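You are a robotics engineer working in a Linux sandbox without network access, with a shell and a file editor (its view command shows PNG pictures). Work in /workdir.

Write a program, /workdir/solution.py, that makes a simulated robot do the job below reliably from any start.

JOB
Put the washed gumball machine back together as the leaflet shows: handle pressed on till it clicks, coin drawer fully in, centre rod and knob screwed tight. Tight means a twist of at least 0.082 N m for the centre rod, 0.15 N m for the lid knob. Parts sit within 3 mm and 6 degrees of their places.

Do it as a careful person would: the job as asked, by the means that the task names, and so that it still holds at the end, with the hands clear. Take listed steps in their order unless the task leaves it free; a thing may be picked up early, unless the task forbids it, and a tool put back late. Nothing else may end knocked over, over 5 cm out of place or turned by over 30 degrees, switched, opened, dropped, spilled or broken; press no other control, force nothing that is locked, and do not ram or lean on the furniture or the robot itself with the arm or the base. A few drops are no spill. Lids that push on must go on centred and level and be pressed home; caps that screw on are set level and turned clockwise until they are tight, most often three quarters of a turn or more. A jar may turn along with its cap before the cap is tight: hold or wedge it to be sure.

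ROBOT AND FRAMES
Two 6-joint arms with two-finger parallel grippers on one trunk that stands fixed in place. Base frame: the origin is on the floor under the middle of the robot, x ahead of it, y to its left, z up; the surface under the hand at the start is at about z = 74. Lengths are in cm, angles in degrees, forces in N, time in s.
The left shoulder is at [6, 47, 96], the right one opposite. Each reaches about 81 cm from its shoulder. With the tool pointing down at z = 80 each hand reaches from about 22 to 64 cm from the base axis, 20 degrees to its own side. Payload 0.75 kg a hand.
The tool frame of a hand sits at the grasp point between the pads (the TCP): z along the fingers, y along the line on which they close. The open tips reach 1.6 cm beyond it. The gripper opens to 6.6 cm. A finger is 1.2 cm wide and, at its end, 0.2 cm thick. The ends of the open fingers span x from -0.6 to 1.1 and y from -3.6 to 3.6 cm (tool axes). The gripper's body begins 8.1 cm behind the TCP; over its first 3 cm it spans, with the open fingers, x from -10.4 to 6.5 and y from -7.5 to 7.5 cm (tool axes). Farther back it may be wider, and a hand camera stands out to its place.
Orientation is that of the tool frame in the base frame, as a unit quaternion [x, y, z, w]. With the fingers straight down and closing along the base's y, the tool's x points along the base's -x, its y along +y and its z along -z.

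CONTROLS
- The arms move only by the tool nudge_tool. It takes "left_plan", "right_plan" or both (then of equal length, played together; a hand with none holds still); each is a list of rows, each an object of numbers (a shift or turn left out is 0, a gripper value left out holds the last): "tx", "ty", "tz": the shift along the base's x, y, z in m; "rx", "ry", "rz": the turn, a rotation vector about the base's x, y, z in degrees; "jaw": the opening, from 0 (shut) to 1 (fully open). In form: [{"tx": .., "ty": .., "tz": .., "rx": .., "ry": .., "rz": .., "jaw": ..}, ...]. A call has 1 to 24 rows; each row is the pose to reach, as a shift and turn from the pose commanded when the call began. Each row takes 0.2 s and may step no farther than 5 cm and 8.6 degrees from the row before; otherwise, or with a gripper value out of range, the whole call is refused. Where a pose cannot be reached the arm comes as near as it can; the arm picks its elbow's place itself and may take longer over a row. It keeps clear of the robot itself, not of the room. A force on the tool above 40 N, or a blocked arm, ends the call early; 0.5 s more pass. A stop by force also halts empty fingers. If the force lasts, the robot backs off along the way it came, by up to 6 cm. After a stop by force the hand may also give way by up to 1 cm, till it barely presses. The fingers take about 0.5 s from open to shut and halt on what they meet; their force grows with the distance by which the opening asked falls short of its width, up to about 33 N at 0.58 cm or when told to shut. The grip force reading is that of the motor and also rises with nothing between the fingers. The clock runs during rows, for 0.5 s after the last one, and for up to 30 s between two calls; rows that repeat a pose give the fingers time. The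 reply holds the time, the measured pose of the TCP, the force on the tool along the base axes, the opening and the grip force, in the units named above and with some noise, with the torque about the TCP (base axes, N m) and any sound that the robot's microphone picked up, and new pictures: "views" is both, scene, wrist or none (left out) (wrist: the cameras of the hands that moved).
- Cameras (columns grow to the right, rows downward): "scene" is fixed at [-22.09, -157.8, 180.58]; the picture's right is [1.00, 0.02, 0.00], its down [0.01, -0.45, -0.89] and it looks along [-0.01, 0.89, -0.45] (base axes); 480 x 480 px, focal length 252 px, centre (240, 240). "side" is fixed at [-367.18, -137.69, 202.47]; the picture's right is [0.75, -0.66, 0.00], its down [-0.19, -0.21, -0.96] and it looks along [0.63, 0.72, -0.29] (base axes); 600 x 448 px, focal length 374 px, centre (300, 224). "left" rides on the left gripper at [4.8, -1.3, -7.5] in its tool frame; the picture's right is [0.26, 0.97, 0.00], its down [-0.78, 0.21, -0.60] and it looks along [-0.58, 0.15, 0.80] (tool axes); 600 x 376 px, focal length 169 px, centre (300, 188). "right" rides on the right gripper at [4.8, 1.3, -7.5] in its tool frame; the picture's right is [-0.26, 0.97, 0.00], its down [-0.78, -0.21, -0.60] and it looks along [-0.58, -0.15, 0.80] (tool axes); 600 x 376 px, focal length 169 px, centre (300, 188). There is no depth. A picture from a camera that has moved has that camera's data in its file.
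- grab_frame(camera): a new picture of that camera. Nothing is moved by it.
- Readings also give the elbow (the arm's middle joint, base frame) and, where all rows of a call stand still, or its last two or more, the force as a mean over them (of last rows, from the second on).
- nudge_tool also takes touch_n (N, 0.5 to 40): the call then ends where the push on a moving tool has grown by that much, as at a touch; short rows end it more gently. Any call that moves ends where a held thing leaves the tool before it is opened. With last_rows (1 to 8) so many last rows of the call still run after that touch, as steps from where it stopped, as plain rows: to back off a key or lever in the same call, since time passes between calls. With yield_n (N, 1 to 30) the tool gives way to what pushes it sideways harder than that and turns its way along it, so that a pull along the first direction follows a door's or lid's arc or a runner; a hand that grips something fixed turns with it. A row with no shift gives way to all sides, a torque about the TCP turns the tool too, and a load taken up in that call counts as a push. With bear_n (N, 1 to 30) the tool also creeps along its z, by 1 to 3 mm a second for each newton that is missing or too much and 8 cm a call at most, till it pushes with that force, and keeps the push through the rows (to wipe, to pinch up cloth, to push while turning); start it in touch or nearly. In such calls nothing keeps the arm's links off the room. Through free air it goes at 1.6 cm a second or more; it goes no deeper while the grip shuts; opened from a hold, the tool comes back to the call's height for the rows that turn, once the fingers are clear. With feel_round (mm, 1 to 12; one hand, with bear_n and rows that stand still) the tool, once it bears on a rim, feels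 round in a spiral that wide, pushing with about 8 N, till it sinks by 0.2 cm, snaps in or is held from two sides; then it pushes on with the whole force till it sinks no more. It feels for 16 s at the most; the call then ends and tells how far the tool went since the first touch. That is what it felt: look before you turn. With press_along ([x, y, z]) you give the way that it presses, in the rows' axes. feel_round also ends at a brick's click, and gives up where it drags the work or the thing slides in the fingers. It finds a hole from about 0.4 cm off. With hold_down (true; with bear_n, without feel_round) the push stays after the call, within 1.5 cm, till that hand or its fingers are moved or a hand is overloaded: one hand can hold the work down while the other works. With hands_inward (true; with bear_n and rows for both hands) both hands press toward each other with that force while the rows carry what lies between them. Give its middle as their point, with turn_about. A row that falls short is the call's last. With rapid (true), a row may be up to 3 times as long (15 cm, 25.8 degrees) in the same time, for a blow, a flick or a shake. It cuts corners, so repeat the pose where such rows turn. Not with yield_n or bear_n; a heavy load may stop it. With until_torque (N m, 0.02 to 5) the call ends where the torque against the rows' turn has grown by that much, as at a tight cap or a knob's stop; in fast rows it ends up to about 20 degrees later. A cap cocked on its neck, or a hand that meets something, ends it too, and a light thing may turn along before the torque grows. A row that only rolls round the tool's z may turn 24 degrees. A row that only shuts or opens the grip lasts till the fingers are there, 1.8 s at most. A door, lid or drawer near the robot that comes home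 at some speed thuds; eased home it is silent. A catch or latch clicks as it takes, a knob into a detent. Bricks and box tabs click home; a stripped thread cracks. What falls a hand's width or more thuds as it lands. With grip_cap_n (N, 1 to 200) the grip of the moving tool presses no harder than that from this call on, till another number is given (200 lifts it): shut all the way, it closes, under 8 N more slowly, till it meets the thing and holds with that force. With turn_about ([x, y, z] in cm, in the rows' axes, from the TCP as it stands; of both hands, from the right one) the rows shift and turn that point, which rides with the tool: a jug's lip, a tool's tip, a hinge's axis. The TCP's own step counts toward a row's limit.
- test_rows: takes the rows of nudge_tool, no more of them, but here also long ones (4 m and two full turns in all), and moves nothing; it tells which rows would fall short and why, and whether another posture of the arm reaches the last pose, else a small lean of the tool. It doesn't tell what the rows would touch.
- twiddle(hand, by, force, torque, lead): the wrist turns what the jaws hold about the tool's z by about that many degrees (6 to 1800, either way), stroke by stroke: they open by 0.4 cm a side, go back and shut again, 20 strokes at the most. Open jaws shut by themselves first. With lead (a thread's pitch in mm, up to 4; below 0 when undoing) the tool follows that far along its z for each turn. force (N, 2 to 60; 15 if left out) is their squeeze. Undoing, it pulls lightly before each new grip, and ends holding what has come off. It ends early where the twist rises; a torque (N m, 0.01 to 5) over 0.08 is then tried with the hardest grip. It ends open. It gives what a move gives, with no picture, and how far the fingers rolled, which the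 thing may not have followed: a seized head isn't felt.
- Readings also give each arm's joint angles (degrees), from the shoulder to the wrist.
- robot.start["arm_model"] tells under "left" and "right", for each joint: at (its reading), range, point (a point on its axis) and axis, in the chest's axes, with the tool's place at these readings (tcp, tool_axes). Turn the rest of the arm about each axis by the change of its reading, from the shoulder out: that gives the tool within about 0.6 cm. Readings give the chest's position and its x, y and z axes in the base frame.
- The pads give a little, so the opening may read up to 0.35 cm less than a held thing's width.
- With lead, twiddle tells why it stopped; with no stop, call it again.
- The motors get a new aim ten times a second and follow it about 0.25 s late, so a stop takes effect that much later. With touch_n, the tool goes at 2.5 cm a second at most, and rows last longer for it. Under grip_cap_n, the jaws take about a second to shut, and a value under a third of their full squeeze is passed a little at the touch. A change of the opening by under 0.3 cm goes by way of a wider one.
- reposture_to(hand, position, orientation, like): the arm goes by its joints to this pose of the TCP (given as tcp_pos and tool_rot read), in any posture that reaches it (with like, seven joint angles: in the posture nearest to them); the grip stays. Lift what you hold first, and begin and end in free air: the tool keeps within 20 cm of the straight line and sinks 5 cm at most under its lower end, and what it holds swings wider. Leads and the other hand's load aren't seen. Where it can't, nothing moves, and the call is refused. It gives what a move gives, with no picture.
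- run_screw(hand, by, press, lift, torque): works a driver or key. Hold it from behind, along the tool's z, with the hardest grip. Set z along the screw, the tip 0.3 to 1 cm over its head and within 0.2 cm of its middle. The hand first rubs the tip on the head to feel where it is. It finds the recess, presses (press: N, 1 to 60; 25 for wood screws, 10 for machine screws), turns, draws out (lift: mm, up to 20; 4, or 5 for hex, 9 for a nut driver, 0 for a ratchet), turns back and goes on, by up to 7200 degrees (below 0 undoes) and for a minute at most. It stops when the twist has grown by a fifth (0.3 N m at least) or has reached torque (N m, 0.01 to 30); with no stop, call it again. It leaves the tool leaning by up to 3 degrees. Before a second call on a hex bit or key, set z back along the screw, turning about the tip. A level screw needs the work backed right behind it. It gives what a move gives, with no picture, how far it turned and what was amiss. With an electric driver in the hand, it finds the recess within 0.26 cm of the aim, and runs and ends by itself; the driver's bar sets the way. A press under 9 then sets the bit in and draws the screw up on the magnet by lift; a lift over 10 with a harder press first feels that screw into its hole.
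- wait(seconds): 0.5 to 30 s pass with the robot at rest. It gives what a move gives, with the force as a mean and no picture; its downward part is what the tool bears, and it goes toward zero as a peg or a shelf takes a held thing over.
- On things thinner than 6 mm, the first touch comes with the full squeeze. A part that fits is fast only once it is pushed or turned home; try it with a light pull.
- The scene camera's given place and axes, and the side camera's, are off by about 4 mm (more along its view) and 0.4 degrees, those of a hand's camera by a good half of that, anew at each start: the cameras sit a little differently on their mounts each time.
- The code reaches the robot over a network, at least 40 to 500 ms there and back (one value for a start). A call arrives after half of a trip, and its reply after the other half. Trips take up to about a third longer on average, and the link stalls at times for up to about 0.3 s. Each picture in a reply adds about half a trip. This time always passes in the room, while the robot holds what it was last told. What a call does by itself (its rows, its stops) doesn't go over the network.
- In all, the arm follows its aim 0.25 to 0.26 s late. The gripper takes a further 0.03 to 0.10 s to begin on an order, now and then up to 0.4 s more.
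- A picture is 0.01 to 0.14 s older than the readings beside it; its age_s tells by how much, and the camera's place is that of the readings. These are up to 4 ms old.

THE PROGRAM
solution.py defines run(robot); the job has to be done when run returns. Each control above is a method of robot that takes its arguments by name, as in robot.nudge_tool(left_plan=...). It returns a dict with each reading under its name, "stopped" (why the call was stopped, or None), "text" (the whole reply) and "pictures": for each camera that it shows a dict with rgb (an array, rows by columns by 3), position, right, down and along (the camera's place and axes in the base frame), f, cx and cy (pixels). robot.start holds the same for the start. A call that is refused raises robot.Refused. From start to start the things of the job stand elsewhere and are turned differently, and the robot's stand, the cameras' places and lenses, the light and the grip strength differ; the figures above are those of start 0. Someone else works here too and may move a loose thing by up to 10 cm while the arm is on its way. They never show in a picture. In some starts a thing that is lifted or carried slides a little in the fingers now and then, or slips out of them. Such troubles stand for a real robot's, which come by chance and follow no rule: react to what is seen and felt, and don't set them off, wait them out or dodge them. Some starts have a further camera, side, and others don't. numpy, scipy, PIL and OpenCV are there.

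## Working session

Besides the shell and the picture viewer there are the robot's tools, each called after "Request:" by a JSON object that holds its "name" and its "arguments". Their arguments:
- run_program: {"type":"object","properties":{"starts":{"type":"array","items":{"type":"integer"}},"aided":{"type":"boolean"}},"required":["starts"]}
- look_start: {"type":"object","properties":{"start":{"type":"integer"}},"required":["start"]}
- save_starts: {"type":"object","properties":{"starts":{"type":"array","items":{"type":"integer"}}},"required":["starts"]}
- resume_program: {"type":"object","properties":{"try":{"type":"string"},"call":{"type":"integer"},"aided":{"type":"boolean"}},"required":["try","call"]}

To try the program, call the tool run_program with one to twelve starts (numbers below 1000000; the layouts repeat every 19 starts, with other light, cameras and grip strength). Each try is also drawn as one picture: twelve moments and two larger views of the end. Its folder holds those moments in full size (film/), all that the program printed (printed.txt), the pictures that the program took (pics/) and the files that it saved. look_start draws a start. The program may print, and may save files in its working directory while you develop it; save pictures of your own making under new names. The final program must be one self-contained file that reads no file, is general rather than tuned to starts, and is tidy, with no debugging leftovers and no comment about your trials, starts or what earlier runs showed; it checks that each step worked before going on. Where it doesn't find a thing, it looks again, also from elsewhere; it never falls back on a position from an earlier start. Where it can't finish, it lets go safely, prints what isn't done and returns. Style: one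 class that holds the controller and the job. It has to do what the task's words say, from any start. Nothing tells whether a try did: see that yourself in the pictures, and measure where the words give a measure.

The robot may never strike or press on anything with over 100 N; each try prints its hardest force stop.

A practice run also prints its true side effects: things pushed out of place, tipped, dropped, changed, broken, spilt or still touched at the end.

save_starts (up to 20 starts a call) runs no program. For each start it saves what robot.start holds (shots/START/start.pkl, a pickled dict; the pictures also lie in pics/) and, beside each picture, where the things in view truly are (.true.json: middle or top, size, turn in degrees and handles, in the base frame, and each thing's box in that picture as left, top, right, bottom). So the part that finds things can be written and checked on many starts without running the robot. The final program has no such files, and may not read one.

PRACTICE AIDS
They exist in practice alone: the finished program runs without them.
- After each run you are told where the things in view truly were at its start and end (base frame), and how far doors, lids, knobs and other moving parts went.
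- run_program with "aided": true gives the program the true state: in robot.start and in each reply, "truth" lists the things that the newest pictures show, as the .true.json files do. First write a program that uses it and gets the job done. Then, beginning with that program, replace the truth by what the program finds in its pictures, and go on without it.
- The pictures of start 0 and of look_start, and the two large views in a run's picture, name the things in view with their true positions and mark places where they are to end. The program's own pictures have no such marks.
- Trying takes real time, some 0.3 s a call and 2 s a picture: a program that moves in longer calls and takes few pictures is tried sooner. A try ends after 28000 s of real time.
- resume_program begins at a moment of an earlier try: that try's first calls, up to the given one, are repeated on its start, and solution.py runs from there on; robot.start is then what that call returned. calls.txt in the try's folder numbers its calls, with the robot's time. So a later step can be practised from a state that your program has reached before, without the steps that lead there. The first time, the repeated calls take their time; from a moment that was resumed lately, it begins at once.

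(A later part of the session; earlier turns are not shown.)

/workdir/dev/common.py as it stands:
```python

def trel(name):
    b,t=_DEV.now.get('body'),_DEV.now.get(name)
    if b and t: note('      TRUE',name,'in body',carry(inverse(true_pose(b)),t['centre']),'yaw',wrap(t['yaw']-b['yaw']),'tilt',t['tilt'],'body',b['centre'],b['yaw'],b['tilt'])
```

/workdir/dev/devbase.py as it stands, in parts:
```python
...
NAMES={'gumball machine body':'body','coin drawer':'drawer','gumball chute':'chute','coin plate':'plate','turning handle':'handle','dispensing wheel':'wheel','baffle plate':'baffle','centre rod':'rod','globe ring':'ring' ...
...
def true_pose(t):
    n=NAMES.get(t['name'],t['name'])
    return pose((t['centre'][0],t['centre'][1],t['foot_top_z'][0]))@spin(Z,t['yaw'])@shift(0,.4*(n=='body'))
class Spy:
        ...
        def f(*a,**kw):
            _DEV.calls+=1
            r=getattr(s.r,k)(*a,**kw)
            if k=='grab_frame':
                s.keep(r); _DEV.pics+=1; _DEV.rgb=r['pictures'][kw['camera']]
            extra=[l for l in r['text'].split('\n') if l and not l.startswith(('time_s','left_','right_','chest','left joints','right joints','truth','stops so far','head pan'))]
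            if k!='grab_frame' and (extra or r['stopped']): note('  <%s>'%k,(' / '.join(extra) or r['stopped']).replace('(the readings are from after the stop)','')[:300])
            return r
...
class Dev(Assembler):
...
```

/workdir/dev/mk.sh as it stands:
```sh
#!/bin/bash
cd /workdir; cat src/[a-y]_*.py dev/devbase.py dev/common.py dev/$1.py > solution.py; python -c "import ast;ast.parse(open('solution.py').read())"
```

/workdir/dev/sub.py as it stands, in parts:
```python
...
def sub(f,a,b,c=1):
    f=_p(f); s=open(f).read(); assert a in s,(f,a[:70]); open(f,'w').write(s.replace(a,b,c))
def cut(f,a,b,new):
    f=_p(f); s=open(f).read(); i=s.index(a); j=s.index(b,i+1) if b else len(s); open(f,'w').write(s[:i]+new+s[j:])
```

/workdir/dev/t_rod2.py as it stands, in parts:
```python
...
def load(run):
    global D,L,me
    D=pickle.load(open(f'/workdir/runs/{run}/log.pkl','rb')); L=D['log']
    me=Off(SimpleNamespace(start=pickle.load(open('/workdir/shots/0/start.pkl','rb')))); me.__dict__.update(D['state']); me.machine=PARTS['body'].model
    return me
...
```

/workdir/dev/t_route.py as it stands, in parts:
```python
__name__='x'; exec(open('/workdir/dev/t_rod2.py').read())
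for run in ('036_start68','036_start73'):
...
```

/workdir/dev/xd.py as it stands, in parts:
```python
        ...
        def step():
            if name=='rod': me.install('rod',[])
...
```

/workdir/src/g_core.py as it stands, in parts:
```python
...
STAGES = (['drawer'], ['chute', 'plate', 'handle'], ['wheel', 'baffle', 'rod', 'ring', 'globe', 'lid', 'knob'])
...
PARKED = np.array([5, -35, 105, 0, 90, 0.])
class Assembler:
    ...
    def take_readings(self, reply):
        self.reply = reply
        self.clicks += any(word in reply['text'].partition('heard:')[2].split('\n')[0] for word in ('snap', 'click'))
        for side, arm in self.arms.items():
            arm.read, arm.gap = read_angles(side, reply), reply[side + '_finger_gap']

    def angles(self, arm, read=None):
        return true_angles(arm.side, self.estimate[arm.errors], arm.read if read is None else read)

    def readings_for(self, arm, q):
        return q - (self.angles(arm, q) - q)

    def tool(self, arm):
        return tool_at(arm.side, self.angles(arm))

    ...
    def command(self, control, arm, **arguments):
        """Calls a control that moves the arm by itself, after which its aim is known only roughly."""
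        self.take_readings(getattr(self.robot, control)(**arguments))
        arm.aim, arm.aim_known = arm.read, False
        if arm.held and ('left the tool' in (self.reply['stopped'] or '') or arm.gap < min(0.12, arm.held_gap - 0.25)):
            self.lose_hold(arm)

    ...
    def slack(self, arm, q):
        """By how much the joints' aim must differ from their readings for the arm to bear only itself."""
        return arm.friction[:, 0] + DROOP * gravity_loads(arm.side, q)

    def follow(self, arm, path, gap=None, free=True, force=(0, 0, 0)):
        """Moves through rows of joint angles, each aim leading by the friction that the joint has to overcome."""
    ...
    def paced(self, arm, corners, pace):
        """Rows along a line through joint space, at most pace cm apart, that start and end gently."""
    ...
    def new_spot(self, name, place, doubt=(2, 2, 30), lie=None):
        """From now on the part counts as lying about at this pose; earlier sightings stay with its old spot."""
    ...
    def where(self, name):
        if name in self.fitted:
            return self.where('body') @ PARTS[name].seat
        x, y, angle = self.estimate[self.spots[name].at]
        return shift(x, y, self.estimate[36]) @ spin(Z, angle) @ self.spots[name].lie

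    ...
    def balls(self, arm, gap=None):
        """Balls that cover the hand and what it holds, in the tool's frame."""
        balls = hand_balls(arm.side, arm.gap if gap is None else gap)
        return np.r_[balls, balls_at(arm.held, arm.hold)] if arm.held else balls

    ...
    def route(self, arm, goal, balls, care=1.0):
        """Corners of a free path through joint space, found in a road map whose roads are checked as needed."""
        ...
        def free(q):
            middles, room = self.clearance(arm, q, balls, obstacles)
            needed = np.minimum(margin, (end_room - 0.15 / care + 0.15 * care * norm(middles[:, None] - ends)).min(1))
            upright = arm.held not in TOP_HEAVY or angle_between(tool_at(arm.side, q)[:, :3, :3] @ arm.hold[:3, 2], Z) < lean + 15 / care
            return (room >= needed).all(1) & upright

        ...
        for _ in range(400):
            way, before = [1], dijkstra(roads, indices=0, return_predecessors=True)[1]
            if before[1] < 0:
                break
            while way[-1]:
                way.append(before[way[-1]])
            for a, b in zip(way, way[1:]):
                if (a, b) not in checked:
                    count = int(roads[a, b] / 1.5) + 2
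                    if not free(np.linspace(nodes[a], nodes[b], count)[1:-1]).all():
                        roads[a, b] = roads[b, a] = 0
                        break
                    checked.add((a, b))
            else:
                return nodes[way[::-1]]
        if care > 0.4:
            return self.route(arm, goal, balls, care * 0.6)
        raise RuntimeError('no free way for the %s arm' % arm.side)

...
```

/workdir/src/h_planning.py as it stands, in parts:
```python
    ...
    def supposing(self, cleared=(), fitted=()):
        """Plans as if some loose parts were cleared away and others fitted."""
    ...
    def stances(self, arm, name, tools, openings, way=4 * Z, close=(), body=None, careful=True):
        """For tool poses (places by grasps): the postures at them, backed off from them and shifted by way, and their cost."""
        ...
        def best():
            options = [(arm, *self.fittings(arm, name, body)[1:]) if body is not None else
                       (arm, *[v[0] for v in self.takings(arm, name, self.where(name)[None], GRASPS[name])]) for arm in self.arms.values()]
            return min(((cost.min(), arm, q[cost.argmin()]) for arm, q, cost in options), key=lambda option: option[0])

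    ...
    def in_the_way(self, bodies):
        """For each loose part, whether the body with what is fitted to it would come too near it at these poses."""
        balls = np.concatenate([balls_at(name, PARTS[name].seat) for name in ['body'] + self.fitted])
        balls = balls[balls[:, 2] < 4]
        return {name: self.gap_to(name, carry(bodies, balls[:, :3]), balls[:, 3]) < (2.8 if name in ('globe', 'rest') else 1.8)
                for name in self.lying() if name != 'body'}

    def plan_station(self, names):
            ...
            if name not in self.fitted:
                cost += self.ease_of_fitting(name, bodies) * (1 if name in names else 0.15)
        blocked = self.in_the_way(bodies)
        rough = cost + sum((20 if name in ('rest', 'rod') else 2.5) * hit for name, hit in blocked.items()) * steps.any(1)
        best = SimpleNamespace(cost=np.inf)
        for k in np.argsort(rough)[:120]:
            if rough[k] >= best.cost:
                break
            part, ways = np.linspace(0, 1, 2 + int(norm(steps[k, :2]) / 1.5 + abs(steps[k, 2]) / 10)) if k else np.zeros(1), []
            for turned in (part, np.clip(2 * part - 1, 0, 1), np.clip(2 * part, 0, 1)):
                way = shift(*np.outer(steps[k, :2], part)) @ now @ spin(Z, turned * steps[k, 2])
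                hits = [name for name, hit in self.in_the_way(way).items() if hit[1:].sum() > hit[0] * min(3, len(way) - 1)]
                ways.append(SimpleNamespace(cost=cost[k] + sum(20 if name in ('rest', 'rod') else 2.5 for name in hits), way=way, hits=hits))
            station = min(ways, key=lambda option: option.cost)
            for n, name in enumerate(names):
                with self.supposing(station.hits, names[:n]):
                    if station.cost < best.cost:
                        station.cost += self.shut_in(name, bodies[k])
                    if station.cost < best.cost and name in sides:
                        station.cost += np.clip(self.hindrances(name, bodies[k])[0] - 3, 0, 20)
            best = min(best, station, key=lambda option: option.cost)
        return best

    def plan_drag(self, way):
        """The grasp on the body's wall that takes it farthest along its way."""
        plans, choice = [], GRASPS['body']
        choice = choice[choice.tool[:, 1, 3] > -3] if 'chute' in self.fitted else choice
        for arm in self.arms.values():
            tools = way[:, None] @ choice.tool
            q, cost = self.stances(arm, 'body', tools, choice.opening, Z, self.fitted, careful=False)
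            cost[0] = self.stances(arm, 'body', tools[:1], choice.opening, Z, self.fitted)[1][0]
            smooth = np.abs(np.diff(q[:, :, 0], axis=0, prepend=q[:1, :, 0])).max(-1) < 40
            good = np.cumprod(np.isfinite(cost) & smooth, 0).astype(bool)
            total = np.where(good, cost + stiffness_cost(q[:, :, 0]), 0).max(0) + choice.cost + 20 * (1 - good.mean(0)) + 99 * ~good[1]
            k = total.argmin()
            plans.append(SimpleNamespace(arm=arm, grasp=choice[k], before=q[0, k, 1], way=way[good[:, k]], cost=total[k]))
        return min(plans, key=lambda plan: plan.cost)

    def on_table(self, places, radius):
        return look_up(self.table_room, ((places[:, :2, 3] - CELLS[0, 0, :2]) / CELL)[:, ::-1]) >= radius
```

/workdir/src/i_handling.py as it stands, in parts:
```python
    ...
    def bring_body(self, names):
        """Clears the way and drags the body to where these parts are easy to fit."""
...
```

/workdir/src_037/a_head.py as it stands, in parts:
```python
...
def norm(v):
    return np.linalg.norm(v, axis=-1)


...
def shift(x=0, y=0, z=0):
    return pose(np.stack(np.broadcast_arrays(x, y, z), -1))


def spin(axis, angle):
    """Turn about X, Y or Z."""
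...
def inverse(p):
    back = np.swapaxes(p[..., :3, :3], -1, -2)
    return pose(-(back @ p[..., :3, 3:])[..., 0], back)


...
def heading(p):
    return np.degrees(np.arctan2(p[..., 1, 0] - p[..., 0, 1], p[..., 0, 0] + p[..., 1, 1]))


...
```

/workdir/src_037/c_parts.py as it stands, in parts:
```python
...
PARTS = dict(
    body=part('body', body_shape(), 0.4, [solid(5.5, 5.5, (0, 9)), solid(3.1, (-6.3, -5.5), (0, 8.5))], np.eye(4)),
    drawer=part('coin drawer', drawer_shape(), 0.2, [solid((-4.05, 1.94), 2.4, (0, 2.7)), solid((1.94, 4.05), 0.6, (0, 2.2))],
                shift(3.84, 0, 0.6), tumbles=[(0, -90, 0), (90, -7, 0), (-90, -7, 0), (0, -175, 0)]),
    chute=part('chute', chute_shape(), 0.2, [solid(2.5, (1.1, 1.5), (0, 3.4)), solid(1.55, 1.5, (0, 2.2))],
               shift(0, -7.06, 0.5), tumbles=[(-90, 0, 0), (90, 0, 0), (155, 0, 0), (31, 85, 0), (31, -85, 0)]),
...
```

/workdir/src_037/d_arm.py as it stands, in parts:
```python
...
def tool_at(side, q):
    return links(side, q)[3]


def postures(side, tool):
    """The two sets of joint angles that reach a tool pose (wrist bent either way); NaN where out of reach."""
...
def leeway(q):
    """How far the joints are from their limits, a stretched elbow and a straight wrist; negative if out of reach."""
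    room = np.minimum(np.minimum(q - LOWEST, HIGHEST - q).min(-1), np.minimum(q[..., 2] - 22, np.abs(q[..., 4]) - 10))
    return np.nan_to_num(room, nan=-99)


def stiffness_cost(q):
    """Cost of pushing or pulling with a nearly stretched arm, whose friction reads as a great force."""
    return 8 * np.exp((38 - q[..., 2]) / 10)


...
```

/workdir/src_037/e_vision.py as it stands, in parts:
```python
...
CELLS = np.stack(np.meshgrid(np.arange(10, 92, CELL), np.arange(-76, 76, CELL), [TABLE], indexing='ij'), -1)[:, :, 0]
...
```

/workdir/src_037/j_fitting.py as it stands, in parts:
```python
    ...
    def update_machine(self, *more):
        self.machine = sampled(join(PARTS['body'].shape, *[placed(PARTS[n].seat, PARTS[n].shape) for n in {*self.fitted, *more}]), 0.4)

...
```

```bash
cd /workdir; tail -5 runs/039_start17/calls.txt; grep -l "cannot change" runs/03*/notes.txt; cat dev/t_rod2.py | head -30; cat > dev/xf.py <<'E'
def run(robot):
    me=Dev.__new__(Dev); _DEV.me=me; me.__dict__.update(pickle.load(open('/workdir/runs/039_start17/log.pkl','rb'))['state']); me.robot=Spy(robot); me.views=[]; me.update_machine()
    me.take_readings(robot.wait(seconds=.5)); arm=me.arms['right']; arm.aim_known=False; arm.aim=arm.read
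    print('at',me.angles(arm),me.tool(arm)[:3,3],arm.held)
    import sys
    def attempt(q):
        aim=me.readings_for(arm,q); aim+=me.slack(arm,aim); tool=tool_at(arm.side,aim)
        try:
            me.command('reposture_to',arm,hand=arm.side,position=tool[:3,3].tolist(),orientation=Rotation.from_matrix(tool[:3,:3]).as_quat().tolist(),like=np.insert(aim,2,0).tolist())
            print('ok',q,arm.read); arm.aim,arm.aim_known=aim,True; return True
        except robot.Refused as e: print('refused',q,tool[:3,3],e); return False
    target=shift(31.04,4.71,73.7)
    goals=[]
    for a in range(0,360,15):
        q=postures('right',shift(z=3)@target@spin(Z,a)@inverse(arm.hold))
        goals+=[x for x in q if leeway(x)>5 and x[4]<0]
    print(np.array(goals))
    for g in goals[::2]:
        try: c=me.route(arm,g,me.balls(arm))
        except RuntimeError as e: print(e); continue
        print('route',c.round(0).tolist())
        k=np.flatnonzero(c[1:,4]*c[:-1,4]<0)[0]
        if k: me.follow(arm,me.paced(arm,c[:k+1],2.5))
        if attempt(c[k+1]): attempt(c[k]); continue
        a,b=c[k],c[k+1]; f=lambda v:a+(b-a)*(v-a[4])/(b[4]-a[4])
        me.follow(arm,me.paced(arm,np.array([me.angles(arm),f(10)]),2.5)); print('  near',me.angles(arm),f(10))
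        if attempt(f(-10)): attempt(f(10))
        me.follow(arm,me.paced(arm,np.array([me.angles(arm),a]),2.5))
E
dev/mk.sh xf
```

```text
204 508.6 s nudge_tool
205 510.6 s nudge_tool
206 513.1 s nudge_tool
207 513.3 s grab_frame
208 518.3 s nudge_tool
runs/039_start17/notes.txt
exec(open('/workdir/dev/off.py').read())
def load(run):
    global D,L,me
    D=pickle.load(open(f'/workdir/runs/{run}/log.pkl','rb')); L=D['log']
    me=Off(SimpleNamespace(start=pickle.load(open('/workdir/shots/0/start.pkl','rb')))); me.__dict__.update(D['state']); me.machine=PARTS['body'].model
    return me
def view(i):
    e=L[i]; arm=me.arms[e['side']]; arm.read=e['read']
    v=me.view_of(arm,dict(f=e['f'],cx=e['centre'][0]+.5,cy=e['centre'][1]+.5,rgb=cv2.imdecode(e['rgb'],1))); v.mask=finger_mask(v,e['mount'],e['gap']); v.cam=e['camera']; return v
if __name__=='__main__':
  ims=[]
  for run,ids,c in(('033_start1',(104,105),(63.3,-17)),('033_start1',(111,112),(63.3,-17)),('033_start4',(102,103),(38.7,-7.2)),('033_start2',(98,99),(53,-20))):
    me=load(run); me.views=[view(i) for i in ids]; me.lost={'rod'}
    print(run,[(p[:2].round(1),round(float(l),2)) for p,l in me.likely_places('rod',around(np.array(c),18))])
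    for v in me.views:
        t,w=me.from_above(v,.6,'rod'); i,j=np.nonzero(around(np.array(c),18)); s=np.s_[i.min():i.max(),j.min():j.max()]
        im=np.clip(128+t[s]*(250,1500,1500),0,255)*(w[s]>0.01)[...,None]; ims.append(cv2.resize(im.astype('u1'),(300,300),interpolation=0))
  sheet(ims,'/tmp/a.png',4,1,False)
```

Request:
{"name": "resume_program", "arguments": {"try": "039_start17", "call": 208, "aided": true}}

```text
start 17: the program crashed; ended at 518 s after 1 calls; force stops 0; side effects: gum chute is still touched; picture: runs/040_start17/film.png
truly, at the start (base frame, cm): gumball machine body middle [67.2, -11.8, 78.5], turned 47.0 degrees; coin drawer middle [61.9, -47.8, 75.3], turned 180.0 degrees; gumball chute middle [52.5, -19.6, 75.7], turned 118.0 degrees; coin plate middle [34.3, -26.5, 74.8], turned -156.0 degrees; dispensing wheel middle [46.8, 5.7, 75.0], turned 75.0 degrees; baffle plate middle [48.0, -34.2, 74.7], turned 24.0 degrees; globe ring middle [54.1, 28.2, 74.8], turned 111.0 degrees; gumball globe middle [61.9, 8.9, 79.0], turned -103.0 degrees; globe lid middle [35.8, 22.0, 75.1], turned -46.0 degrees; turning handle middle [45.9, -18.3, 75.2], turned 36.0 degrees; centre rod middle [61.2, -35.0, 81.9], turned -72.0 degrees; lid knob middle [32.9, -4.6, 74.9], turned 26.0 degrees; rod rest middle [61.2, -35.0, 75.5], turned -72.0 degrees
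truly, at the end (base frame, cm): gumball machine body middle [66.5, -12.5, 78.5], turned 40.0 degrees; coin drawer middle [61.9, -47.8, 75.3], turned 180.0 degrees; gumball chute middle [47.3, -6.1, 93.2], turned 106.0 degrees; coin plate middle [34.3, -26.5, 74.8], turned -156.0 degrees; dispensing wheel middle [46.8, 5.7, 75.0], turned 75.0 degrees; baffle plate middle [49.4, -33.8, 74.7], turned 22.0 degrees; globe ring middle [54.1, 28.2, 74.8], turned 111.0 degrees; gumball globe middle [61.9, 8.9, 79.0], turned -103.0 degrees; globe lid middle [35.8, 22.0, 75.1], turned -46.0 degrees; centre rod middle [61.2, -35.0, 81.9], turned -72.0 degrees; lid knob middle [32.9, -4.6, 74.9], turned 26.0 degrees; rod rest middle [61.2, -35.0, 75.5], turned -72.0 degrees; folded teal t-shirt middle [42.1, 54.0, 77.1], turned -89.0 degrees; folded teal t-shirt middle [42.0, 53.2, 75.0], turned -91.0 degrees; leaflet middle [91.0, -12.6, 87.3], turned -96.0 degrees
at [ 45.6   20.38 113.18  15.72 -19.17  33.33] [46.3  -8.38 92.95] chute
[[  57.64   40.57   90.64 -134.4   -25.12  -70.24]
 [  54.71   43.71   84.17 -133.86  -37.41  -84.2 ]
 [  52.77   48.21   74.93 -136.96  -50.46  -93.56]
 [  51.86   54.19   62.71 -140.89  -64.2  -101.05]
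 [  51.87   62.33   46.14 -144.74  -79.25 -107.31]
 [  76.56   58.82   53.29  143.28  -73.1   104.23]
 [  76.23   51.68   67.83  139.34  -58.71   97.48]
 [  74.92   46.31   78.83  135.57  -45.26   89.41]
 [  72.59   42.33   87.    133.38  -32.46   78.76]
 [  69.33   39.73   92.38  137.35  -20.67   61.06]]
route [[46.0, 20.0, 113.0, 16.0, -19.0, 33.0], [58.0, 41.0, 91.0, -134.0, -25.0, -70.0]]
Traceback (most recent call last):
  File "solution.py", line 2651, in run
    k=np.flatnonzero(c[1:,4]*c[:-1,4]<0)[0]
      ~~~~~~~~~~~~~~~~~~~~~~~~~~~~~~~~~~^^^
IndexError: index 0 is out of bounds for axis 0 with size 0
```

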